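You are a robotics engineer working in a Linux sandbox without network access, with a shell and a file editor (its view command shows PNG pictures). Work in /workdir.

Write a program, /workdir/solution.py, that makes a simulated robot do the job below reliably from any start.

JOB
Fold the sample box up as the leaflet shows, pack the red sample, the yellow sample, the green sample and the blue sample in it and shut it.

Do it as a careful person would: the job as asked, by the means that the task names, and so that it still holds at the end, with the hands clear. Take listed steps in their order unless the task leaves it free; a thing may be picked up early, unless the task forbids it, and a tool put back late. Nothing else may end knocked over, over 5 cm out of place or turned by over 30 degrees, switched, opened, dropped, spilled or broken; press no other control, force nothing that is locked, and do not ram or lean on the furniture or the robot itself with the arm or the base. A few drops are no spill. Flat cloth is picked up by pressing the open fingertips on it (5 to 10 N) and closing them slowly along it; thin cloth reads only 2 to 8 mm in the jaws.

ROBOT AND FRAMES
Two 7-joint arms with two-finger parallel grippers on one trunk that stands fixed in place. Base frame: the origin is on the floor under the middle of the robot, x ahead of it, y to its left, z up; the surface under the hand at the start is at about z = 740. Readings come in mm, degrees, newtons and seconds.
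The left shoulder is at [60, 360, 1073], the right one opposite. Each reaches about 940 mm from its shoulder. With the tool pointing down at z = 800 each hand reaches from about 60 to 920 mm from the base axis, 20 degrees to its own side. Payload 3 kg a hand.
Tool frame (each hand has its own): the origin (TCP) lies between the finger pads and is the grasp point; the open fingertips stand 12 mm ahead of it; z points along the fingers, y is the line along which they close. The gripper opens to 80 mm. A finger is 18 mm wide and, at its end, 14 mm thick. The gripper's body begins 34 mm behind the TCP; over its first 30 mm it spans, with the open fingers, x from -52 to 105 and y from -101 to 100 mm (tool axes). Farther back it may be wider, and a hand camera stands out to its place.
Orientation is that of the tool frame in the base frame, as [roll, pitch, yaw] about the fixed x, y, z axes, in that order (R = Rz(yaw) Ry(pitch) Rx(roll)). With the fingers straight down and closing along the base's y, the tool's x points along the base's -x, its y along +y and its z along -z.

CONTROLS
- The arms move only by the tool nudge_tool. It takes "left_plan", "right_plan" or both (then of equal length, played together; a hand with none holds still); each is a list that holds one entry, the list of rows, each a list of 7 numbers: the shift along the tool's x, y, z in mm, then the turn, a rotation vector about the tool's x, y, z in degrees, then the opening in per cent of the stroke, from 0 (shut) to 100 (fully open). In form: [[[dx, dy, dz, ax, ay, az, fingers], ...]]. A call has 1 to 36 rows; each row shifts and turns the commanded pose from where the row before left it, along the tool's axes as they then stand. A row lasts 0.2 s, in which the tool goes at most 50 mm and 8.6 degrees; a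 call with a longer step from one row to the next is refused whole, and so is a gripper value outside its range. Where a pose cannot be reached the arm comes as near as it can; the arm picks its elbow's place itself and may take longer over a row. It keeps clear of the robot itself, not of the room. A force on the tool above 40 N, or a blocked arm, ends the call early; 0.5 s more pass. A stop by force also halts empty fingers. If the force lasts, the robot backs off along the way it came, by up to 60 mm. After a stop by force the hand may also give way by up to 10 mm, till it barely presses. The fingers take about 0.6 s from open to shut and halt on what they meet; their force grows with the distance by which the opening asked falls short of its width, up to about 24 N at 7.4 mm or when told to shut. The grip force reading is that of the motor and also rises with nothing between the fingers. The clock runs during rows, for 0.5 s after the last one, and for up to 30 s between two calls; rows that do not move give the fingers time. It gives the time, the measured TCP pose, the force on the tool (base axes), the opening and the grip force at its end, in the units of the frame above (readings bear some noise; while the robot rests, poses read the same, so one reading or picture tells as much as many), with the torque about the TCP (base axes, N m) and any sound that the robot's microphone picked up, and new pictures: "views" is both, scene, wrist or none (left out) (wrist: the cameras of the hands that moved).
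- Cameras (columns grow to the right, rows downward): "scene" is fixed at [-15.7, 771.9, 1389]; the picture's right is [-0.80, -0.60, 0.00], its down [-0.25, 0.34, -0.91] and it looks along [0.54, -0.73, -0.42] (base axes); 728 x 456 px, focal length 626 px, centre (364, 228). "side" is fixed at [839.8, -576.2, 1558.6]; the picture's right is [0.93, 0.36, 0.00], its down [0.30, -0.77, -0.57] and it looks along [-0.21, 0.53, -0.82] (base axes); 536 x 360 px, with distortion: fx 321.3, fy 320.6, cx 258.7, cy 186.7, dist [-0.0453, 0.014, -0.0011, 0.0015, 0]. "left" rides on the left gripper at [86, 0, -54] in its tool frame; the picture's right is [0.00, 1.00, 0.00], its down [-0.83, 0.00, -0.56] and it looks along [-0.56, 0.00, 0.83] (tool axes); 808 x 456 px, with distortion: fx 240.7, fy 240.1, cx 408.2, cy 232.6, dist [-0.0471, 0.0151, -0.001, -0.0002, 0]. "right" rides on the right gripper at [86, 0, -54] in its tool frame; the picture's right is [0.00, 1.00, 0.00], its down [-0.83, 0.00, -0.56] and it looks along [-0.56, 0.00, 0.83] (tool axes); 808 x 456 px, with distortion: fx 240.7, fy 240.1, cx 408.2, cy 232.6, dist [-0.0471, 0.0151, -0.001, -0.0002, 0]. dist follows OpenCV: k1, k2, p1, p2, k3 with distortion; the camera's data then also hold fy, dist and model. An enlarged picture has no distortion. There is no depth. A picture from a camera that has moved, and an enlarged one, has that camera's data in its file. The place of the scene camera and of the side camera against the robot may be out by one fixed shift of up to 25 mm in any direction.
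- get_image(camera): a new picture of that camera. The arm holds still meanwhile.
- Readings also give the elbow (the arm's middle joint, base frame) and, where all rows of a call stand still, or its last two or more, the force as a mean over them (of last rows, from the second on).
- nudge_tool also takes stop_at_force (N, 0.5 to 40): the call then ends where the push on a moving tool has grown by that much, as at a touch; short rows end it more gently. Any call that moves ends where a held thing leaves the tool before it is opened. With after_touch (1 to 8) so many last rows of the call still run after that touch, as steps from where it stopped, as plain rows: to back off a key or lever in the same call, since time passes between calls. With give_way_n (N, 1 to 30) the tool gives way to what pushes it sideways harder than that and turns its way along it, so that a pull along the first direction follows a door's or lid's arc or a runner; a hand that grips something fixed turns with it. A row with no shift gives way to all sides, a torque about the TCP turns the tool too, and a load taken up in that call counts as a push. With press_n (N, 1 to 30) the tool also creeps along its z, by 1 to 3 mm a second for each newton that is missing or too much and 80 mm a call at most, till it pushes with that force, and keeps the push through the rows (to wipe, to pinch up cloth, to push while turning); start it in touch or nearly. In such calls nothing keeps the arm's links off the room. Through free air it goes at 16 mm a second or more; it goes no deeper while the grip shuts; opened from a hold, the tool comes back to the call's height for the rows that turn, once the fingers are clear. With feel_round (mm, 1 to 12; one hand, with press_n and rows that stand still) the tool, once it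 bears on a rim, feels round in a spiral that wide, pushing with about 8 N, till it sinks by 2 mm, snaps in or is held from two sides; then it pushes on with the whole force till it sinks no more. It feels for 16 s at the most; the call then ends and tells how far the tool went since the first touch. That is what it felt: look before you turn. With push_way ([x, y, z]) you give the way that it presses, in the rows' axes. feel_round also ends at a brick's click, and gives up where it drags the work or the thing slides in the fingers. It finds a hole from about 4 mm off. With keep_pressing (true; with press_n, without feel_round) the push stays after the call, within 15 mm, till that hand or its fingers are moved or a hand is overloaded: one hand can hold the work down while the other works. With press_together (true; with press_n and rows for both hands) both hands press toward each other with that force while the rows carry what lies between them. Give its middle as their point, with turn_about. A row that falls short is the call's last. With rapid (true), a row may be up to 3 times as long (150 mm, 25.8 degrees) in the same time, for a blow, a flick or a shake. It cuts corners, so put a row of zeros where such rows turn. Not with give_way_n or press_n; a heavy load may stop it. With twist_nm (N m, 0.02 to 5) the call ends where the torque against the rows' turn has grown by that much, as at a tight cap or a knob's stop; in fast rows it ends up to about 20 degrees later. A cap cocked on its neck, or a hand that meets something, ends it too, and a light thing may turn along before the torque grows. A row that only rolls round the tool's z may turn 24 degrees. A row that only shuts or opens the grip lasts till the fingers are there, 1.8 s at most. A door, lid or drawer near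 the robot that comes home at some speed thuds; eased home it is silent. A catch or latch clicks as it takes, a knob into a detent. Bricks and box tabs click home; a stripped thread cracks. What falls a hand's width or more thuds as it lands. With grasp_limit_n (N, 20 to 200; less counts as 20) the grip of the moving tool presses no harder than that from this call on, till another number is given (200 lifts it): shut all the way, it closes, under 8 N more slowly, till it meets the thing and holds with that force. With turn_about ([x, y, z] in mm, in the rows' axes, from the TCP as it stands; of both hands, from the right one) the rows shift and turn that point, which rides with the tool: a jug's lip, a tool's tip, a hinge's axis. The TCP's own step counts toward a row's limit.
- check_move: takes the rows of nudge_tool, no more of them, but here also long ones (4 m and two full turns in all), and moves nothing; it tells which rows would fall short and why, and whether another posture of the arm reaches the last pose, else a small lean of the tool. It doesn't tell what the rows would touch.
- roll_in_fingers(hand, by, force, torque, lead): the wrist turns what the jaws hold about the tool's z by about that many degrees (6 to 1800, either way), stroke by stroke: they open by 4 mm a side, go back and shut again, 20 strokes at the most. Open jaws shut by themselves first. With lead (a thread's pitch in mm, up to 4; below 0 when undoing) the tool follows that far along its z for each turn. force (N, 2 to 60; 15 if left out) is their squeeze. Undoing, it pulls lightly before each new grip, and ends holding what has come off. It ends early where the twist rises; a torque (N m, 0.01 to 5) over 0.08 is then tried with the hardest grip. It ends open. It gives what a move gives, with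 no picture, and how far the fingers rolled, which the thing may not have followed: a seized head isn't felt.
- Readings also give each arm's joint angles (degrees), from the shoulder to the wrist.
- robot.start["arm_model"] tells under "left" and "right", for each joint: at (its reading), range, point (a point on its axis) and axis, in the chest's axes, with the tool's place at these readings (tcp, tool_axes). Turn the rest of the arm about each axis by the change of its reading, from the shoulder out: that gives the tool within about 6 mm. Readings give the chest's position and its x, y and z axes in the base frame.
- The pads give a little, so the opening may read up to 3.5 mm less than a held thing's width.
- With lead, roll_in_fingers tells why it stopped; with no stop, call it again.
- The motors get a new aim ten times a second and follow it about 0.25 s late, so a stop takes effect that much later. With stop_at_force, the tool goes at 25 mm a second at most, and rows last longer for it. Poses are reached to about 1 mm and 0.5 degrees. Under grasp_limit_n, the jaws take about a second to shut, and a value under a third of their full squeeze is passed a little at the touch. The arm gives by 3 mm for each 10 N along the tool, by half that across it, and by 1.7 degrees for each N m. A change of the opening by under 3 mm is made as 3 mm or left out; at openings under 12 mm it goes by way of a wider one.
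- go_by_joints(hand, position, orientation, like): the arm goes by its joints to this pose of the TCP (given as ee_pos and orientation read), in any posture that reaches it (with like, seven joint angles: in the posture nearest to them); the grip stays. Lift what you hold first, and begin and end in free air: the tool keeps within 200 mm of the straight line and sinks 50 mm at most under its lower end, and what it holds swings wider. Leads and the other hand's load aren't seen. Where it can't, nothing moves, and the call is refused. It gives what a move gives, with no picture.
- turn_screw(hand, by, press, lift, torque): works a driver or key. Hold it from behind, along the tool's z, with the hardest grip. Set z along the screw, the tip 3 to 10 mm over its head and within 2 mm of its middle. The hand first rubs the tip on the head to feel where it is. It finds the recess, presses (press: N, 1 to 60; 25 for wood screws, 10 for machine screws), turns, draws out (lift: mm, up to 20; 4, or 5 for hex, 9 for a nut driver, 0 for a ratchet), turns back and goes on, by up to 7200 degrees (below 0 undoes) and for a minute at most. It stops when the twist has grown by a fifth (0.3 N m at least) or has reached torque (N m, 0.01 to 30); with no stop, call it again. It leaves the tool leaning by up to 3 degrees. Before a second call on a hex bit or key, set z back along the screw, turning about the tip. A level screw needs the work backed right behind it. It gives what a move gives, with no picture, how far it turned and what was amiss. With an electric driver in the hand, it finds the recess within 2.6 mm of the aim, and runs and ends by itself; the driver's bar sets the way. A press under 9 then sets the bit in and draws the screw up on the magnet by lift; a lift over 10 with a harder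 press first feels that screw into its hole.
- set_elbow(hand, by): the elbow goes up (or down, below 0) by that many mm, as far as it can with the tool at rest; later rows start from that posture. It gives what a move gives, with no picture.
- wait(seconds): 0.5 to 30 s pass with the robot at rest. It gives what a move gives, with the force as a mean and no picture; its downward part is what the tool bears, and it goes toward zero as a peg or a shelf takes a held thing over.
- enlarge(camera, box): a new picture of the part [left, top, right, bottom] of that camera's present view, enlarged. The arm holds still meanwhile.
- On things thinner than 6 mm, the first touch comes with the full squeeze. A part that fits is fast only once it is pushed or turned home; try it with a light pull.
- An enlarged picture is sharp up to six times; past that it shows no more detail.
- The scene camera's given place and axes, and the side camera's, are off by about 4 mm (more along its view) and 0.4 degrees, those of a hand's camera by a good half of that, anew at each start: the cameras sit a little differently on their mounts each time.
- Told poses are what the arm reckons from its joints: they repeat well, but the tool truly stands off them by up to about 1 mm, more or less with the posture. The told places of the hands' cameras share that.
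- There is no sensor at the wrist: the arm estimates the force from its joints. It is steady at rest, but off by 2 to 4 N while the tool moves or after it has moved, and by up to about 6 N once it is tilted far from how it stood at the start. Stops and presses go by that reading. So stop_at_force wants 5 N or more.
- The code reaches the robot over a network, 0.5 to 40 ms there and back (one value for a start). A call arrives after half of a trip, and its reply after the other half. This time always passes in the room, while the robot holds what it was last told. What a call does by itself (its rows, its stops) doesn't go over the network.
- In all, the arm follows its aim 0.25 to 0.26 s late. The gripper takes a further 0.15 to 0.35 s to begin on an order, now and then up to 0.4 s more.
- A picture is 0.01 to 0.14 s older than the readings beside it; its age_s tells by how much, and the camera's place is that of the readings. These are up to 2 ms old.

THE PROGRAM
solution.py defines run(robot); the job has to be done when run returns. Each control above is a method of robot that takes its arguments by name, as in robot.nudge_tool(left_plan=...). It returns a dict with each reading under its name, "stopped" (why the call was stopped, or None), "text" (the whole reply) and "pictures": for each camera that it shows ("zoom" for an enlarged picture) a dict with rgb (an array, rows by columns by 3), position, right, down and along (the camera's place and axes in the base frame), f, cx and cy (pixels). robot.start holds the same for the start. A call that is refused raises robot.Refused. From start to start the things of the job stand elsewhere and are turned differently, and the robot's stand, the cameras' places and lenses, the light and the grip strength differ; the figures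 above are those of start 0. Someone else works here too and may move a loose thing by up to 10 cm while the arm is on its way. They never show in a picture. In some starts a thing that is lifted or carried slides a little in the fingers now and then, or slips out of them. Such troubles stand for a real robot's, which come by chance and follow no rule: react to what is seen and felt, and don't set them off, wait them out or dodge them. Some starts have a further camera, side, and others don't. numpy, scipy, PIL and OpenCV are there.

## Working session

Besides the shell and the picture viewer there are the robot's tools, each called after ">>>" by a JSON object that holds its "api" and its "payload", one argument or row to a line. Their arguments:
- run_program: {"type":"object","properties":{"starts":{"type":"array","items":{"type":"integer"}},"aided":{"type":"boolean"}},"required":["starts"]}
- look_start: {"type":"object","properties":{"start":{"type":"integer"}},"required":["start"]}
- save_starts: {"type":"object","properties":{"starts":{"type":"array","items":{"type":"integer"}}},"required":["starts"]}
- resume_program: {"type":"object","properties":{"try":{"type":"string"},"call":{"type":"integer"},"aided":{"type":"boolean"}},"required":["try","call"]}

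Start 0 reads:
t: 0.0
left_ee_pos: [575.0, 200.8, 1064.0]
left_orientation: [180.0, 0.0, -180.0]
left_ft_force: [0.0, 0.0, 0.0]
left_moment: [0.0, 0.0, 0.0]
left_width: 80.0
left_gripper_force: 0.0
left_joint angles: [12.6, -1.0, 4.6, 120.8, 0.1, 60.2, 17.1]
left_elbow: [133.1, 337.0, 1389.9]
right_ee_pos: [604.7, -264.5, 988.6]
right_orientation: [-180.0, 0.0, 180.0]
right_ft_force: [0.0, 0.0, 0.0]
right_moment: [0.0, 0.0, 0.0]
right_width: 80.0
right_gripper_force: 0.0
right_joint angles: [5.1, 6.4, 4.9, 123.4, -0.7, 50.2, 10.4]
right_elbow: [176.1, -342.9, 1377.9]
chest position: [-0.0, 0.1, 1073.1]
chest axes: [[1.0, 0.0004, 0.0], [-0.0004, 1.0, 0.0], [0.0, 0.0, 1.0]]
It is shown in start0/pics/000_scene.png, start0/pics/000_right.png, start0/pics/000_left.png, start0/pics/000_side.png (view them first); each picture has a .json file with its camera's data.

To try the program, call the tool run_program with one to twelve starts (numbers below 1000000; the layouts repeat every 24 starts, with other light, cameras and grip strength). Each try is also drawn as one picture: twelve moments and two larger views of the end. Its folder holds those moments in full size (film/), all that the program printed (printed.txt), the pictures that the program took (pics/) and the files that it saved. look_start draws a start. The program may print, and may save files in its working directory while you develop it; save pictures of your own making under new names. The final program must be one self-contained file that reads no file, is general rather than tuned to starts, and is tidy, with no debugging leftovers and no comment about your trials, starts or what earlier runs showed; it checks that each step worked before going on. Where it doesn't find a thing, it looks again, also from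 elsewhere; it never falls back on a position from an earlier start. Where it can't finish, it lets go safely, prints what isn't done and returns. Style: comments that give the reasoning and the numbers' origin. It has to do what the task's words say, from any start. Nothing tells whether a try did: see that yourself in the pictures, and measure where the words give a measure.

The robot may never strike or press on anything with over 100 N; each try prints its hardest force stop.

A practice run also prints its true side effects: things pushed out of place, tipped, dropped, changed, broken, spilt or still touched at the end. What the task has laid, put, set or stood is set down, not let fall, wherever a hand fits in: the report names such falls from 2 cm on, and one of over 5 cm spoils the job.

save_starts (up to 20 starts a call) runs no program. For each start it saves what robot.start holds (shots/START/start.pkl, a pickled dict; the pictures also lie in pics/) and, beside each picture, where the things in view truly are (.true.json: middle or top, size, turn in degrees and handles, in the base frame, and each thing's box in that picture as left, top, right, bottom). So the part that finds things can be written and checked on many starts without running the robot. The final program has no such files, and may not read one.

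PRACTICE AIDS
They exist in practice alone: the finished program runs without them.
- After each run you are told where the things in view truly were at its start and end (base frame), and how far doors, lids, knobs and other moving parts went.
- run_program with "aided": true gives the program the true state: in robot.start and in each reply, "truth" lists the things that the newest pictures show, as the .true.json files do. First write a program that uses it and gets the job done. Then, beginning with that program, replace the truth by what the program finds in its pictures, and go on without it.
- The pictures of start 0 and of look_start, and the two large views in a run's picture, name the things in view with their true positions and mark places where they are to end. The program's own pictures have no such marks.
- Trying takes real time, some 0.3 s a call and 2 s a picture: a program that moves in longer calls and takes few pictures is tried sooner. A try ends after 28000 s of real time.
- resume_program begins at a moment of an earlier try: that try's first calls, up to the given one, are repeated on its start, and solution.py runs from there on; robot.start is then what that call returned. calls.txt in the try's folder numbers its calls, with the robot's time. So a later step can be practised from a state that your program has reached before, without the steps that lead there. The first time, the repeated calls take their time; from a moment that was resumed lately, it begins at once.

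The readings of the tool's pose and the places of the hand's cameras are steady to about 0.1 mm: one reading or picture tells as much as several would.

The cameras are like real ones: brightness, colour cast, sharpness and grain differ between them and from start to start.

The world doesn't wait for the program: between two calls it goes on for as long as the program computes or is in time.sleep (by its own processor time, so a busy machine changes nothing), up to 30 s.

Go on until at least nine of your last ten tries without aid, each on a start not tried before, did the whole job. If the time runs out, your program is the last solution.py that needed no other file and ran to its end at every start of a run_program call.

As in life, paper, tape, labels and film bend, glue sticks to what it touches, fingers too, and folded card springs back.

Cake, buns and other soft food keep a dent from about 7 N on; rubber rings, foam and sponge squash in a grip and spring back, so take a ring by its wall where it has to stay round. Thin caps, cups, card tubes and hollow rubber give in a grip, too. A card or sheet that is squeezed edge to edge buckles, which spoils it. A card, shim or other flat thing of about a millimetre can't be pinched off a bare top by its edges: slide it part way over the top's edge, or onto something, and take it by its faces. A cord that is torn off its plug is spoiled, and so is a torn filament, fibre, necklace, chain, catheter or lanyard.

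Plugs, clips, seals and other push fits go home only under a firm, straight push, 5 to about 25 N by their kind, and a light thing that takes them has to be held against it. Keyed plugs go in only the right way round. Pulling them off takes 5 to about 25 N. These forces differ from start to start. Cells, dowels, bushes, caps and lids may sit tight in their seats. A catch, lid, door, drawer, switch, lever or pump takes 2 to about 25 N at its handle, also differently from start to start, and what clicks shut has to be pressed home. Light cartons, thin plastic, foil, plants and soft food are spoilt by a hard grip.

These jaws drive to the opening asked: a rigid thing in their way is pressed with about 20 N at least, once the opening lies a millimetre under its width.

```bash
cd /workdir; ls -laR . | head -60; cat start0/pics/*.json; nproc; free -g; python3 -c "import cv2, scipy, numpy; print(cv2.__version__, scipy.__version__, numpy.__version__)"
```

```text
.:
total 16
drwxr-xr-x  4 agent agent 4096 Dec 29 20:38 .
drwxr-xr-x 22 root  root  4096 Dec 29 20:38 ..
drwxr-xr-x  2 agent agent 4096 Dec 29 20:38 pics
drwxr-xr-x  3 agent agent 4096 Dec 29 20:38 start0

./pics:
total 8
drwxr-xr-x 2 agent agent 4096 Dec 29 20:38 .
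drwxr-xr-x 4 agent agent 4096 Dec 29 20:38 ..

./start0:
total 12
drwxr-xr-x 3 agent agent 4096 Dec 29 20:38 .
drwxr-xr-x 4 agent agent 4096 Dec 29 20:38 ..
drwxr-xr-x 2 agent agent 4096 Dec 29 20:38 pics

./start0/pics:
total 1956
drwxr-xr-x 2 agent agent   4096 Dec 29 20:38 .
drwxr-xr-x 3 agent agent   4096 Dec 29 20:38 ..
-rw-r--r-- 1 agent agent    268 Jan  1  1970 000_left.json
-rw-r--r-- 1 agent agent 573693 Jan  1  1970 000_left.png
-rw-r--r-- 1 agent agent    273 Jan  1  1970 000_right.json
-rw-r--r-- 1 agent agent 560002 Jan  1  1970 000_right.png
-rw-r--r-- 1 agent agent    197 Jan  1  1970 000_scene.json
-rw-r--r-- 1 agent agent 522125 Jan  1  1970 000_scene.png
-rw-r--r-- 1 agent agent    274 Jan  1  1970 000_side.json
-rw-r--r-- 1 agent agent 314649 Jan  1  1970 000_side.png
{"position": [490.5, 200.6, 1118.2], "right": [0.0, 1.0, 0.0004], "down": [0.8277, -0.0002, 0.5612], "along": [0.5612, 0.0002, -0.8277], "f": 240.7, "cx": 408.2, "cy": 232.6, "fy": 240.1, "dist": [-0.0471, 0.0151, -0.001, -0.0002, 0], "model": "radial", "age_s": 0.03}{"position": [518.0, -263.9, 1042.5], "right": [0.0006, 1.0, 0.0004], "down": [0.8275, -0.0008, 0.5614], "along": [0.5614, 0.0001, -0.8275], "f": 240.7, "cx": 408.2, "cy": 232.6, "fy": 240.1, "dist": [-0.0471, 0.0151, -0.001, -0.0002, 0], "model": "radial", "age_s": 0.024}{"position": [-15.7, 771.9, 1389.0], "right": [-0.8015, -0.5979, 0.0], "down": [-0.2524, 0.3383, -0.9065], "along": [0.5421, -0.7266, -0.4221], "f": 626.4, "cx": 364.0, "cy": 228.0, "age_s": 0.041}{"position": [839.8, -576.2, 1558.6], "right": [0.9326, 0.3608, 0.0], "down": [0.2963, -0.7659, -0.5706], "along": [-0.2059, 0.5321, -0.8213], "f": 321.3, "cx": 258.7, "cy": 186.7, "fy": 320.6, "dist": [-0.0453, 0.014, -0.0011, 0.0015, 0], "model": "radial", "age_s":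 0.032}2
               total        used        free      shared  buff/cache   available
Mem:               3           0           3           0           0           3
Swap:              0           0           0
4.12.0 1.16.1 2.3.5
```

View /workdir/start0/pics/000_scene.png

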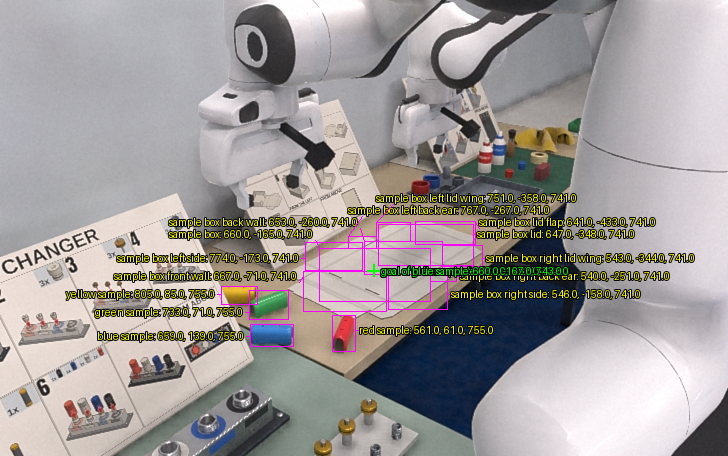

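View /workdir/start0/pics/000_right.png

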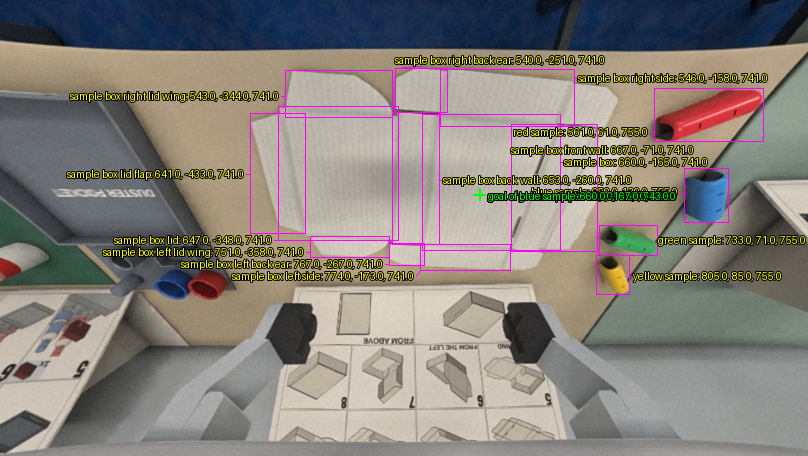

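View /workdir/start0/pics/000_left.png

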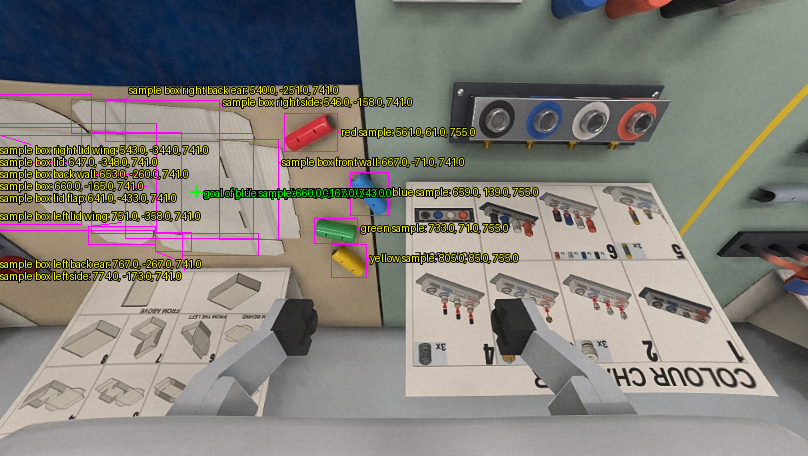

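View /workdir/start0/pics/000_side.png

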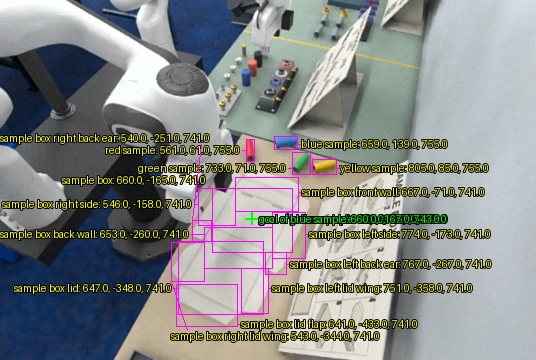

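>>> {"api": "save_starts", "payload": {
  "starts": [0,1,2,3,4,5,6,7,8,9,10,11,12,13,14,15,16,17,18,19]
}}

```text
shots/0: start.pkl, pics/000_scene.true.json, pics/000_right.true.json, pics/000_left.true.json, pics/000_side.true.json
shots/1: start.pkl, pics/000_scene.true.json, pics/000_right.true.json, pics/000_left.true.json, pics/000_side.true.json
shots/2: start.pkl, pics/000_scene.true.json, pics/000_right.true.json, pics/000_left.true.json, pics/000_side.true.json
shots/3: start.pkl, pics/000_scene.true.json, pics/000_right.true.json, pics/000_left.true.json, pics/000_side.true.json
shots/4: start.pkl, pics/000_scene.true.json, pics/000_right.true.json, pics/000_left.true.json, pics/000_side.true.json
shots/5: start.pkl, pics/000_scene.true.json, pics/000_right.true.json, pics/000_left.true.json, pics/000_side.true.json
shots/6: start.pkl, pics/000_scene.true.json, pics/000_right.true.json, pics/000_left.true.json, pics/000_side.true.json
shots/7: start.pkl, pics/000_scene.true.json, pics/000_right.true.json, pics/000_left.true.json, pics/000_side.true.json
shots/8: start.pkl, pics/000_scene.true.json, pics/000_right.true.json, pics/000_left.true.json, pics/000_side.true.json
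shots/9: start.pkl, pics/000_scene.true.json, pics/000_right.true.json, pics/000_left.true.json, pics/000_side.true.json
shots/10: start.pkl, pics/000_scene.true.json, pics/000_right.true.json, pics/000_left.true.json, pics/000_side.true.json
shots/11: start.pkl, pics/000_scene.true.json, pics/000_right.true.json, pics/000_left.true.json, pics/000_side.true.json
shots/12: start.pkl, pics/000_scene.true.json, pics/000_right.true.json, pics/000_left.true.json, pics/000_side.true.json
shots/13: start.pkl, pics/000_scene.true.json, pics/000_right.true.json, pics/000_left.true.json, pics/000_side.true.json
shots/14: start.pkl, pics/000_scene.true.json, pics/000_right.true.json, pics/000_left.true.json, pics/000_side.true.json
shots/15: start.pkl, pics/000_scene.true.json, pics/000_right.true.json, pics/000_left.true.json, pics/000_side.true.json
shots/16: start.pkl, pics/000_scene.true.json, pics/000_right.true.json, pics/000_left.true.json, pics/000_side.true.json
shots/17: start.pkl, pics/000_scene.true.json, pics/000_right.true.json, pics/000_left.true.json, pics/000_side.true.json
shots/18: start.pkl, pics/000_scene.true.json, pics/000_right.true.json, pics/000_left.true.json, pics/000_side.true.json
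shots/19: start.pkl, pics/000_scene.true.json, pics/000_right.true.json, pics/000_left.true.json, pics/000_side.true.json
```

>>> {"api": "save_starts", "payload": {
  "starts": [20,21,22,23]
}}

```text
shots/20: start.pkl, pics/000_scene.true.json, pics/000_right.true.json, pics/000_left.true.json, pics/000_side.true.json
shots/21: start.pkl, pics/000_scene.true.json, pics/000_right.true.json, pics/000_left.true.json, pics/000_side.true.json
shots/22: start.pkl, pics/000_scene.true.json, pics/000_right.true.json, pics/000_left.true.json, pics/000_side.true.json
shots/23: start.pkl, pics/000_scene.true.json, pics/000_right.true.json, pics/000_left.true.json, pics/000_side.true.json
```

```bash
cd /workdir; ls shots/0 shots/0/pics; cat shots/0/pics/000_right.true.json; echo; python3 -c "
import pickle
s=pickle.load(open('shots/0/start.pkl','rb'))
for k,v in s.items():
    if k!='pictures': print(k, v)
"
```

```text
shots/0:
pics
start.pkl

shots/0/pics:
000_left.json
000_left.png
000_left.true.json
000_right.json
000_right.png
000_right.true.json
000_scene.json
000_scene.png
000_scene.true.json
000_side.json
000_side.png
000_side.true.json
{"time_s": 0.0, "things": [{"name": "sample box", "centre": [660.0, -165.0, 741.0], "size": [183.0, 143.0, 3.0], "yaw": 176.0, "tilt": 0, "foot_top_z": [740.0, 743.0], "box": [422, 114, 560, 250]}, {"name": "red sample", "centre": [561.0, 61.0, 755.0], "size": [72.0, 25.0, 31.0], "yaw": 115.0, "tilt": 0, "foot_top_z": [740.0, 771.0], "box": [654, 88, 763, 141]}, {"name": "sample box inside", "top": [660.0, -167.0, 743.0], "size": [156.0, 106.0], "yaw": 176.0}, {"name": "yellow sample", "centre": [805.0, 85.0, 755.0], "size": [72.0, 25.0, 31.0], "yaw": 39.0, "tilt": 0, "foot_top_z": [740.0, 771.0], "box": [596, 255, 629, 294]}, {"name":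 "green sample", "centre": [733.0, 71.0, 755.0], "size": [72.0, 25.0, 31.0], "yaw": -105.0, "tilt": 0, "foot_top_z": [740.0, 771.0], "box": [599, 225, 657, 255]}, {"name": "blue sample", "centre": [659.0, 139.0, 755.0], "size": [72.0, 25.0, 31.0], "yaw": -146.0, "tilt": 0, "foot_top_z": [740.0, 771.0], "box": [684, 168, 728, 222]}, {"name": "sample box back wall", "centre": [653.0, -260.0, 741.0], "moves": "turns", "axis": [-1.0, 0.07, 0.0], "pivot": [655.0, -237.0, 741.0], "now": -0.0, "shut_open": [90.0, 0.0], "box": [392, 112, 439, 244]}, {"name": "sample box right back ear", "centre": [540.0, -251.0, 741.0], "handles": [[543.0, -270.0, 741.0]], "moves": "turns", "axis": [-1.0, 0.07, 0.0], "pivot": [541.0, -225.0, 741.0], "now": 0.0, "shut_open": [90.0, 0.0], "box": [395, 68, 447, 112]}, {"name": "sample box lid", "centre": [647.0, -348.0, 741.0], "moves": "turns", "axis": [-1.0, 0.07, 0.0], "pivot": [652.0, -282.0, 741.0], "now": 0.0, "shut_open": [90.0, 0.0], "box": [278, 106, 398, 240]}, {"name": "sample box right lid wing", "centre": [543.0, -344.0, 741.0], "handles": [[531.0, -353.0, 741.0]], "moves": "turns", "axis": [0.07, 1.0, 0.0], "pivot": [560.0, -342.0, 741.0], "now": 0.0, "shut_open": [90.0, 0.0], "box": [285, 70, 392, 117]}, {"name": "sample box right side", "centre": [546.0, -158.0, 741.0], "moves": "turns", "axis": [0.07, 1.0, 0.0], "pivot": [569.0, -159.0, 741.0], "now": 0.0, "shut_open": [90.0, 0.0], "box": [440, 69, 574, 126]}, {"name": "sample box left back ear", "centre": [767.0, -267.0, 741.0], "handles": [[757.0, -285.0, 741.0]], "moves": "turns", "axis": [-1.0, 0.07, 0.0], "pivot": [770.0, -242.0, 741.0], "now": 0.0, "shut_open": [90.0, 0.0], "box": [389, 243, 424, 265]}, {"name": "sample box lid flap", "centre": [641.0, -433.0, 741.0], "handles":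 [[641.0, -443.0, 741.0]], "moves": "turns", "axis": [-1.0, 0.07, 0.0], "pivot": [643.0, -414.0, 741.0], "now": 0.0, "shut_open": [90.0, 0.0], "box": [250, 113, 305, 233]}, {"name": "sample box left lid wing", "centre": [751.0, -358.0, 741.0], "handles": [[762.0, -369.0, 741.0]], "moves": "turns", "axis": [-0.07, -1.0, 0.0], "pivot": [734.0, -354.0, 741.0], "now": 0.0, "shut_open": [90.0, 0.0], "box": [310, 236, 389, 257]}, {"name": "sample box left side", "centre": [774.0, -173.0, 741.0], "moves": "turns", "axis": [-0.07, -1.0, 0.0], "pivot": [751.0, -172.0, 741.0], "now": 0.0, "shut_open": [90.0, 0.0], "box": [420, 244, 510, 270]}, {"name": "sample box front wall", "centre": [667.0, -71.0, 741.0], "moves": "turns", "axis": [1.0, -0.07, 0.0], "pivot": [665.0, -94.0, 741.0], "now": -0.0, "shut_open": [90.0, 0.0], "box": [511, 124, 597, 251]}]}
stopped None
text t: 0.0
left_ee_pos: [575.0, 200.8, 1064.0]
left_orientation: [180.0, 0.0, -180.0]
left_ft_force: [0.0, 0.0, 0.0]
left_moment: [0.0, 0.0, 0.0]
left_width: 80.0
left_gripper_force: 0.0
left_joint angles: [12.6, -1.0, 4.6, 120.8, 0.1, 60.2, 17.1]
left_elbow: [133.1, 337.0, 1389.9]
right_ee_pos: [604.7, -264.5, 988.6]
right_orientation: [-180.0, 0.0, 180.0]
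right_ft_force: [0.0, 0.0, 0.0]
right_moment: [0.0, 0.0, 0.0]
right_width: 80.0
right_gripper_force: 0.0
right_joint angles: [5.1, 6.4, 4.9, 123.4, -0.7, 50.2, 10.4]
right_elbow: [176.1, -342.9, 1377.9]
chest position: [-0.0, 0.1, 1073.1]
chest axes: [[1.0, 0.0004, 0.0], [-0.0004, 1.0, 0.0], [0.0, 0.0, 1.0]]
t 0.0
left_ee_pos [575.0, 200.8, 1064.0]
left_orientation [180.0, 0.0, -180.0]
left_ft_force [0.0, 0.0, 0.0]
left_moment [0.0, 0.0, 0.0]
left_width 80.0
left_gripper_force 0.0
left_joint angles [12.6, -1.0, 4.6, 120.8, 0.1, 60.2, 17.1]
left_elbow [133.1, 337.0, 1389.9]
right_ee_pos [604.7, -264.5, 988.6]
right_orientation [-180.0, 0.0, 180.0]
right_ft_force [0.0, 0.0, 0.0]
right_moment [0.0, 0.0, 0.0]
right_width 80.0
right_gripper_force 0.0
right_joint angles [5.1, 6.4, 4.9, 123.4, -0.7, 50.2, 10.4]
right_elbow [176.1, -342.9, 1377.9]
chest position [-0.0, 0.1, 1073.1]
chest axes [[1.0, 0.0004, 0.0], [-0.0004, 1.0, 0.0], [0.0, 0.0, 1.0]]
arm_model {'left': {'at': [12.57, -0.98, 4.6, 120.8, 0.09, 60.17, 17.14], 'range': [[-164.0, 164.0], [-99.0, 99.0], [-164.0, 164.0], [6.0, 174.0], [-164.0, 164.0], [-33.0, 179.0], [-209.0, 119.0]], 'point': [[60.0, 360.0, 0.0], [60.0, 360.0, 0.0], [54.7, 361.2, 316.0], [133.5, 336.8, 317.4], [491.1, 226.5, 197.9], [491.1, 226.5, 197.9], [575.2, 200.6, 91.0]], 'axis': [[0.0, 0.0, -1.0], [0.2176, 0.976, 0.0], [0.0167, -0.0037, -0.9999], [0.2952, 0.9554, 0.0014], [-0.8291, 0.2554, 0.4974], [0.2944, 0.9557, 0.0], [-0.0001, 0.0, 1.0]], 'slides': [False, False, False, False, False, False, False], 'tcp': [575.2, 200.6, -9.0], 'tool_axes': [[-1.0, -0.0002, 0.0], [-0.0002, 1.0, 0.0], [0.0001, 0.0, -1.0]]}, 'right': {'at': [5.12, 6.37, 4.87, 123.45, -0.7, 50.21, 10.42], 'range': [[-164.0, 164.0], [-99.0, 99.0], [-164.0, 164.0], [6.0, 174.0],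 [-164.0, 164.0], [-33.0, 179.0], [-209.0, 119.0]], 'point': [[60.0, -360.0, 0.0], [60.0, -360.0, 0.0], [94.9, -356.9, 314.1], [175.7, -342.6, 304.9], [518.0, -280.7, 122.6], [518.0, -280.7, 122.6], [604.5, -264.8, 15.6]], 'axis': [[0.0, 0.0, 1.0], [-0.0893, 0.996, 0.0], [0.1105, 0.0099, 0.9938], [-0.173, 0.9849, 0.0094], [0.7558, 0.1389, -0.64], [-0.1807, 0.9835, 0.0], [0.0, 0.0, -1.0]], 'slides': [False, False, False, False, False, False, False], 'tcp': [604.5, -264.8, -84.4], 'tool_axes': [[-1.0, 0.0001, 0.0], [0.0001, 1.0, 0.0], [0.0, 0.0, -1.0]]}}
```

View /workdir/shots/0/pics/000_right.png

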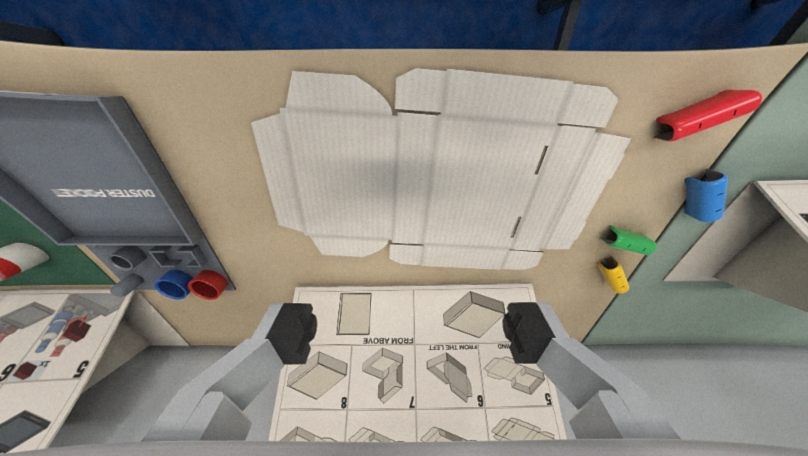

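```bash
cd /workdir; cat > tools_list.py <<'E'
import json,glob,pickle
import numpy as np
for s in range(24):
    d={}
    for f in glob.glob(f'shots/{s}/pics/*.true.json'):
        for t in json.load(open(f))['things']: d[t['name']]=t
    st=pickle.load(open(f'shots/{s}/start.pkl','rb'))
    b=d['sample box']
    print(s,b['centre'],b['size'],b['yaw'],b['foot_top_z'], list(st['pictures']), st['left_ee_pos'], st['right_ee_pos'], st['chest position'])
    for n,t in d.items():
        if n.endswith('sample'): print('     ',n,t['centre'],t['size'],t['yaw'],t['tilt'])
    print('     ',[n[11:] for n in d if n.startswith('sample box ')], [n for n in d if 'sample' not in n])
E
python3 tools_list.py
```

```text
0 [660.0, -165.0, 741.0] [183.0, 143.0, 3.0] 176.0 [740.0, 743.0] ['scene', 'right', 'left', 'side'] [575.0, 200.8, 1064.0] [604.7, -264.5, 988.6] [-0.0, 0.1, 1073.1]
      red sample [561.0, 61.0, 755.0] [72.0, 25.0, 31.0] 115.0 0
      yellow sample [805.0, 85.0, 755.0] [72.0, 25.0, 31.0] 39.0 0
      green sample [733.0, 71.0, 755.0] [72.0, 25.0, 31.0] -105.0 0
      blue sample [659.0, 139.0, 755.0] [72.0, 25.0, 31.0] -146.0 0
      ['inside', 'back wall', 'right back ear', 'lid', 'right lid wing', 'right side', 'left back ear', 'lid flap', 'left lid wing', 'left side', 'front wall'] []
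1 [636.0, -224.0, 741.0] [183.0, 143.0, 3.0] -170.0 [740.0, 743.0] ['scene', 'right', 'left', 'side'] [622.0, 253.4, 1079.9] [458.7, -307.7, 1000.4] [-0.0, -0.1, 1073.1]
      red sample [534.0, 48.0, 755.0] [72.0, 25.0, 31.0] -109.0 0
      yellow sample [719.0, 43.0, 755.0] [72.0, 25.0, 31.0] -178.0 0
      green sample [640.0, 13.0, 755.0] [72.0, 25.0, 31.0] 117.0 0
      blue sample [730.0, 108.0, 755.0] [72.0, 25.0, 31.0] -12.0 0
      ['inside', 'right back ear', 'right side', 'right lid wing', 'right front ear', 'back wall', 'lid', 'front wall', 'wall top', 'inner wall'] ['leaflet']
2 [629.0, -302.0, 741.0] [183.0, 143.0, 3.0] -164.0 [740.0, 743.0] ['scene', 'right', 'left', 'side'] [589.2, 36.6, 990.9] [483.6, -388.0, 994.5] [0.1, -0.0, 1073.0]
      red sample [556.0, 10.0, 755.0] [72.0, 25.0, 31.0] -87.0 0
      yellow sample [594.0, -89.0, 755.0] [72.0, 25.0, 31.0] 4.0 0
      green sample [769.0, -119.0, 755.0] [72.0, 25.0, 31.0] 101.0 0
      blue sample [848.0, -84.0, 755.0] [72.0, 25.0, 31.0] 35.0 0
      ['inside', 'right side', 'right back ear', 'right front ear', 'right lid wing', 'back wall', 'inner wall', 'front wall', 'lid'] ['piston needle']
3 [643.0, -192.0, 741.0] [183.0, 143.0, 3.0] 156.0 [740.0, 743.0] ['scene', 'right', 'left', 'side'] [649.1, 204.5, 994.5] [540.0, -309.9, 1079.9] [0.3, -0.1, 1072.9]
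      red sample [565.0, -1.0, 755.0] [72.0, 25.0, 31.0] -180.0 0
      yellow sample [761.0, 11.0, 755.0] [72.0, 25.0, 31.0] 35.0 0
      green sample [755.0, 111.0, 755.0] [72.0, 25.0, 31.0] 13.0 0
      blue sample [595.0, 72.0, 755.0] [72.0, 25.0, 31.0] 128.0 0
      ['inside', 'lid', 'right lid wing', 'back wall', 'right back ear', 'lid flap', 'inner wall'] ['leaflet', 'piston needle']
4 [725.0, -115.0, 741.0] [183.0, 143.0, 3.0] -167.0 [740.0, 743.0] ['scene', 'right', 'left', 'side'] [554.3, 361.6, 1011.7] [663.9, -195.7, 1015.1] [0.1, 0.1, 1073.0]
      red sample [603.0, 107.0, 755.0] [72.0, 25.0, 31.0] -53.0 0
      yellow sample [762.0, 138.0, 755.0] [72.0, 25.0, 31.0] -68.0 0
      green sample [630.0, 212.0, 755.0] [72.0, 25.0, 31.0] 126.0 0
      blue sample [922.0, 167.0, 755.0] [72.0, 25.0, 31.0] -140.0 0
      ['inside', 'right back ear', 'right side', 'back wall', 'right lid wing', 'lid'] ['piston needle', 'blue bonnet', 'needle stand']
5 [679.0, -192.0, 741.0] [183.0, 143.0, 3.0] -170.0 [740.0, 743.0] ['scene', 'right', 'left', 'side'] [533.4, 223.5, 1077.4] [534.2, -246.9, 1018.8] [-0.1, 0.1, 1073.1]
      red sample [829.0, -5.0, 755.0] [72.0, 25.0, 31.0] -24.0 0
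      yellow sample [731.0, 60.0, 755.0] [72.0, 25.0, 31.0] 165.0 0
      green sample [731.0, 161.0, 755.0] [72.0, 25.0, 31.0] -9.0 0
      blue sample [842.0, 92.0, 755.0] [72.0, 25.0, 31.0] -96.0 0
      ['inside', 'right side', 'right back ear', 'right front ear', 'right lid wing', 'back wall', 'front wall'] ['piston needle', 'valve spring']
6 [663.0, -309.0, 741.0] [183.0, 143.0, 3.0] 165.0 [740.0, 743.0] ['scene', 'right', 'left', 'side'] [409.3, 32.1, 1077.7] [447.4, -294.2, 1014.0] [0.0, 0.1, 1073.0]
      red sample [542.0, 30.0, 755.0] [72.0, 25.0, 31.0] -165.0 0
      yellow sample [631.0, 20.0, 755.0] [72.0, 25.0, 31.0] -38.0 0
      green sample [535.0, -83.0, 755.0] [72.0, 25.0, 31.0] -81.0 0
      blue sample [639.0, -72.0, 755.0] [72.0, 25.0, 31.0] 135.0 0
      ['inside', 'right side', 'right back ear', 'right front ear', 'right lid wing', 'back wall'] ['piston needle', 'valve spring']
7 [676.0, -297.0, 741.0] [183.0, 143.0, 3.0] 155.0 [740.0, 743.0] ['scene', 'right', 'left', 'side'] [670.3, 161.8, 989.9] [588.5, -335.4, 1081.0] [-0.1, 0.0, 1072.8]
      red sample [578.0, -58.0, 755.0] [72.0, 25.0, 31.0] 93.0 0
      yellow sample [649.0, 12.0, 755.0] [72.0, 25.0, 31.0] -105.0 0
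      green sample [805.0, 23.0, 755.0] [72.0, 25.0, 31.0] -130.0 0
      blue sample [795.0, -80.0, 755.0] [72.0, 25.0, 31.0] 176.0 0
      ['inside', 'right back ear', 'back wall', 'right side', 'right lid wing', 'lid'] ['leaflet', 'piston needle', 'blue bonnet']
8 [650.0, -245.0, 741.0] [183.0, 143.0, 3.0] -169.0 [740.0, 743.0] ['scene', 'right', 'left', 'side'] [585.3, 176.0, 1027.3] [427.2, -306.6, 1053.7] [-0.0, -0.0, 1072.9]
      red sample [660.0, 96.0, 755.0] [72.0, 25.0, 31.0] 15.0 0
      yellow sample [591.0, -15.0, 755.0] [72.0, 25.0, 31.0] -133.0 0
      green sample [753.0, -14.0, 755.0] [72.0, 25.0, 31.0] -131.0 0
      blue sample [871.0, 40.0, 755.0] [72.0, 25.0, 31.0] 45.0 0
      ['inside', 'right side', 'right back ear', 'right front ear'] ['piston needle', 'leaflet', 'valve spring', 'needle stand']
9 [703.0, -107.0, 741.0] [183.0, 143.0, 3.0] 174.0 [740.0, 743.0] ['scene', 'right', 'left', 'side'] [587.4, 227.9, 1074.5] [624.2, -236.6, 982.2] [-0.1, 0.1, 1073.0]
      red sample [743.0, 130.0, 755.0] [72.0, 25.0, 31.0] -42.0 0
      yellow sample [667.0, 237.0, 755.0] [72.0, 25.0, 31.0] -164.0 0
      green sample [567.0, 121.0, 755.0] [72.0, 25.0, 31.0] 150.0 0
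      blue sample [820.0, 129.0, 755.0] [72.0, 25.0, 31.0] 91.0 0
      ['inside', 'right lid wing', 'right back ear', 'back wall', 'lid', 'right side', 'lid flap', 'left lid wing', 'left back ear', 'left side', 'right front ear'] []
10 [651.0, -215.0, 741.0] [183.0, 143.0, 3.0] 176.0 [740.0, 743.0] ['scene', 'right', 'left', 'side'] [620.8, 249.5, 1008.3] [582.5, -261.7, 1033.6] [-0.1, -0.2, 1073.0]
      red sample [590.0, 57.0, 755.0] [72.0, 25.0, 31.0] -100.0 0
      yellow sample [539.0, -41.0, 755.0] [72.0, 25.0, 31.0] -81.0 0
      green sample [696.0, 89.0, 755.0] [72.0, 25.0, 31.0] 166.0 0
      blue sample [703.0, 21.0, 755.0] [72.0, 25.0, 31.0] -24.0 0
      ['inside', 'right back ear', 'right side', 'back wall', 'right lid wing', 'lid', 'right front ear'] ['leaflet', 'piston needle', 'blue bonnet']
11 [699.0, -31.0, 741.0] [183.0, 143.0, 3.0] 165.0 [740.0, 743.0] ['scene', 'right', 'left', 'side'] [467.0, 341.6, 1039.9] [633.5, -186.7, 1006.5] [-0.1, 0.0, 1073.1]
      red sample [600.0, 188.0, 755.0] [72.0, 25.0, 31.0] -114.0 0
      yellow sample [681.0, 185.0, 755.0] [72.0, 25.0, 31.0] -86.0 0
      green sample [916.0, 159.0, 755.0] [72.0, 25.0, 31.0] 11.0 0
      blue sample [762.0, 209.0, 755.0] [72.0, 25.0, 31.0] -173.0 0
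      ['inside', 'lid', 'back wall', 'right lid wing', 'lid flap', 'right back ear'] ['piston needle', 'valve spring']
12 [665.0, -275.0, 741.0] [183.0, 143.0, 3.0] 178.0 [740.0, 743.0] ['scene', 'right', 'left', 'side'] [620.8, 158.6, 985.4] [523.7, -373.6, 974.7] [-0.2, -0.1, 1073.0]
      red sample [569.0, -59.0, 755.0] [72.0, 25.0, 31.0] 75.0 0
      yellow sample [895.0, -137.0, 755.0] [72.0, 25.0, 31.0] -149.0 0
      green sample [636.0, -43.0, 755.0] [72.0, 25.0, 31.0] -105.0 0
      blue sample [739.0, -36.0, 755.0] [72.0, 25.0, 31.0] 98.0 0
      ['inside', 'right back ear', 'right lid wing', 'right side', 'back wall', 'lid', 'right front ear'] ['leaflet', 'piston needle']
13 [686.0, -272.0, 741.0] [183.0, 143.0, 3.0] 169.0 [740.0, 743.0] ['scene', 'right', 'left', 'side'] [527.9, 106.1, 1018.1] [464.7, -257.7, 991.8] [0.0, -0.1, 1073.2]
      red sample [631.0, -23.0, 755.0] [72.0, 25.0, 31.0] -105.0 0
      yellow sample [768.0, -55.0, 755.0] [72.0, 25.0, 31.0] 66.0 0
      green sample [836.0, -105.0, 755.0] [72.0, 25.0, 31.0] 109.0 0
      blue sample [709.0, 37.0, 755.0] [72.0, 25.0, 31.0] -125.0 0
      ['inside', 'right side', 'right back ear', 'right front ear'] ['piston needle', 'valve spring', 'needle stand']
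14 [630.0, -238.0, 741.0] [183.0, 143.0, 3.0] 172.0 [740.0, 743.0] ['scene', 'right', 'left', 'side'] [639.8, 220.6, 1067.6] [533.8, -292.4, 1035.5] [0.1, -0.1, 1073.0]
      red sample [576.0, 124.0, 755.0] [72.0, 25.0, 31.0] 50.0 0
      yellow sample [766.0, -29.0, 755.0] [72.0, 25.0, 31.0] -177.0 0
      green sample [759.0, 37.0, 755.0] [72.0, 25.0, 31.0] 41.0 0
      blue sample [662.0, 53.0, 755.0] [72.0, 25.0, 31.0] -59.0 0
      ['inside', 'right back ear', 'right side', 'back wall', 'right lid wing', 'lid', 'right front ear', 'front wall', 'left back ear', 'wall top'] ['leaflet']
15 [685.0, -258.0, 741.0] [183.0, 143.0, 3.0] 170.0 [740.0, 743.0] ['scene', 'right', 'left', 'side'] [557.3, 165.4, 1032.1] [549.7, -412.3, 1053.4] [0.2, -0.2, 1072.9]
      red sample [594.0, -10.0, 755.0] [72.0, 25.0, 31.0] 105.0 0
      yellow sample [529.0, -41.0, 755.0] [72.0, 25.0, 31.0] -74.0 0
      green sample [714.0, 4.0, 755.0] [72.0, 25.0, 31.0] 177.0 0
      blue sample [812.0, 24.0, 755.0] [72.0, 25.0, 31.0] -9.0 0
      ['inside', 'right lid wing', 'right back ear', 'lid', 'back wall', 'lid flap'] ['piston needle', 'leaflet', 'needle stand']
16 [714.0, -124.0, 741.0] [183.0, 143.0, 3.0] -179.0 [740.0, 743.0] ['scene', 'right', 'left', 'side'] [489.7, 164.1, 1073.4] [519.7, -264.2, 1040.2] [0.1, 0.1, 1073.1]
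      red sample [554.0, 130.0, 755.0] [72.0, 25.0, 31.0] -1.0 0
      yellow sample [894.0, 58.0, 755.0] [72.0, 25.0, 31.0] -73.0 0
      green sample [542.0, 24.0, 755.0] [72.0, 25.0, 31.0] 91.0 0
      blue sample [835.0, 68.0, 755.0] [72.0, 25.0, 31.0] 79.0 0
      ['inside', 'right back ear', 'right lid wing', 'right side', 'back wall'] ['piston needle', 'valve spring', 'needle stand']
17 [708.0, -108.0, 741.0] [183.0, 143.0, 3.0] -179.0 [740.0, 743.0] ['scene', 'right', 'left', 'side'] [526.0, 300.8, 997.6] [602.7, -290.5, 1069.1] [0.0, -0.1, 1073.1]
      red sample [612.0, 122.0, 755.0] [72.0, 25.0, 31.0] 142.0 0
      yellow sample [747.0, 193.0, 755.0] [72.0, 25.0, 31.0] 75.0 0
      green sample [734.0, 108.0, 755.0] [72.0, 25.0, 31.0] -154.0 0
      blue sample [834.0, 86.0, 755.0] [72.0, 25.0, 31.0] 89.0 0
      ['inside', 'right lid wing'] ['piston needle', 'valve spring', 'needle stand', 'blue bonnet', 'valve seat']
18 [658.0, -235.0, 741.0] [183.0, 143.0, 3.0] -168.0 [740.0, 743.0] ['scene', 'right', 'left', 'side'] [623.0, 248.9, 1043.8] [625.7, -299.7, 983.8] [-0.0, -0.1, 1073.0]
      red sample [591.0, 36.0, 755.0] [72.0, 25.0, 31.0] -138.0 0
      yellow sample [831.0, 70.0, 755.0] [72.0, 25.0, 31.0] 68.0 0
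      green sample [641.0, 122.0, 755.0] [72.0, 25.0, 31.0] -103.0 0
      blue sample [699.0, -8.0, 755.0] [72.0, 25.0, 31.0] -171.0 0
      ['inside', 'back wall', 'right back ear', 'right side', 'lid', 'right lid wing', 'front wall', 'left back ear', 'right front ear', 'left side'] ['leaflet']
19 [735.0, -197.0, 741.0] [183.0, 143.0, 3.0] -179.0 [740.0, 743.0] ['scene', 'right', 'left', 'side'] [558.8, 252.7, 997.8] [474.3, -200.5, 976.2] [0.1, 0.1, 1072.8]
      red sample [679.0, 60.0, 755.0] [72.0, 25.0, 31.0] -126.0 0
      yellow sample [595.0, 101.0, 755.0] [72.0, 25.0, 31.0] -72.0 0
      green sample [831.0, 22.0, 755.0] [72.0, 25.0, 31.0] -108.0 0
      blue sample [783.0, 117.0, 755.0] [72.0, 25.0, 31.0] 85.0 0
      ['inside', 'right side', 'right back ear', 'right front ear', 'right lid wing'] ['piston needle', 'needle stand', 'blue bonnet', 'leaflet']
20 [707.0, -303.0, 741.0] [183.0, 143.0, 3.0] 176.0 [740.0, 743.0] ['scene', 'right', 'left', 'side'] [572.7, 133.7, 1053.6] [452.0, -302.6, 1075.7] [0.0, 0.1, 1073.1]
      red sample [565.0, -110.0, 755.0] [72.0, 25.0, 31.0] -170.0 0
      yellow sample [817.0, -70.0, 755.0] [72.0, 25.0, 31.0] 14.0 0
      green sample [649.0, -30.0, 755.0] [72.0, 25.0, 31.0] -170.0 0
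      blue sample [753.0, 34.0, 755.0] [72.0, 25.0, 31.0] -39.0 0
      ['inside', 'right side', 'right back ear'] ['piston needle', 'leaflet', 'blue bonnet', 'needle stand', 'valve spring']
21 [618.0, -189.0, 741.0] [183.0, 143.0, 3.0] -173.0 [740.0, 743.0] ['scene', 'right', 'left', 'side'] [529.9, 218.0, 1051.4] [569.7, -314.5, 1069.9] [0.1, 0.0, 1073.2]
      red sample [558.0, 70.0, 755.0] [72.0, 25.0, 31.0] 85.0 0
      yellow sample [729.0, 37.0, 755.0] [72.0, 25.0, 31.0] -155.0 0
      green sample [649.0, 96.0, 755.0] [72.0, 25.0, 31.0] 86.0 0
      blue sample [807.0, 133.0, 755.0] [72.0, 25.0, 31.0] -180.0 0
      ['inside', 'right back ear', 'back wall', 'right lid wing', 'lid', 'right side'] ['piston needle', 'valve spring', 'needle stand']
22 [701.0, -83.0, 741.0] [183.0, 143.0, 3.0] -178.0 [740.0, 743.0] ['scene', 'right', 'left', 'side'] [469.9, 300.5, 1066.3] [531.3, -163.2, 1057.5] [-0.0, 0.1, 1073.1]
      red sample [676.0, 169.0, 755.0] [72.0, 25.0, 31.0] -54.0 0
      yellow sample [572.0, 238.0, 755.0] [72.0, 25.0, 31.0] 141.0 0
      green sample [559.0, 108.0, 755.0] [72.0, 25.0, 31.0] 69.0 0
      blue sample [786.0, 134.0, 755.0] [72.0, 25.0, 31.0] 18.0 0
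      ['inside', 'right back ear', 'right side', 'right lid wing'] ['piston needle', 'valve spring', 'needle stand']
23 [671.0, -198.0, 741.0] [183.0, 143.0, 3.0] -174.0 [740.0, 743.0] ['scene', 'right', 'left', 'side'] [554.3, 180.0, 992.4] [613.6, -310.9, 1020.8] [-0.1, 0.0, 1073.1]
      red sample [742.0, 179.0, 755.0] [72.0, 25.0, 31.0] 96.0 0
      yellow sample [668.0, 96.0, 755.0] [72.0, 25.0, 31.0] 117.0 0
      green sample [585.0, 175.0, 755.0] [72.0, 25.0, 31.0] -126.0 0
      blue sample [727.0, 21.0, 755.0] [72.0, 25.0, 31.0] -7.0 0
      ['inside', 'right back ear', 'back wall', 'right lid wing', 'lid', 'right side', 'lid flap'] ['piston needle', 'valve spring']
```

```bash
cd /workdir; mkdir -p v; python3 -c "
from PIL import Image
for k in range(2):
    W=Image.new('RGB',(3*606,4*342))
    for i in range(12):
        im=Image.open(f'shots/{k*12+i}/pics/000_right.png').resize((606,342))
        W.paste(im,((i%3)*606,(i//3)*342))
    W.save(f'v/right{k}.png')
"
```

```text
(no output)
```

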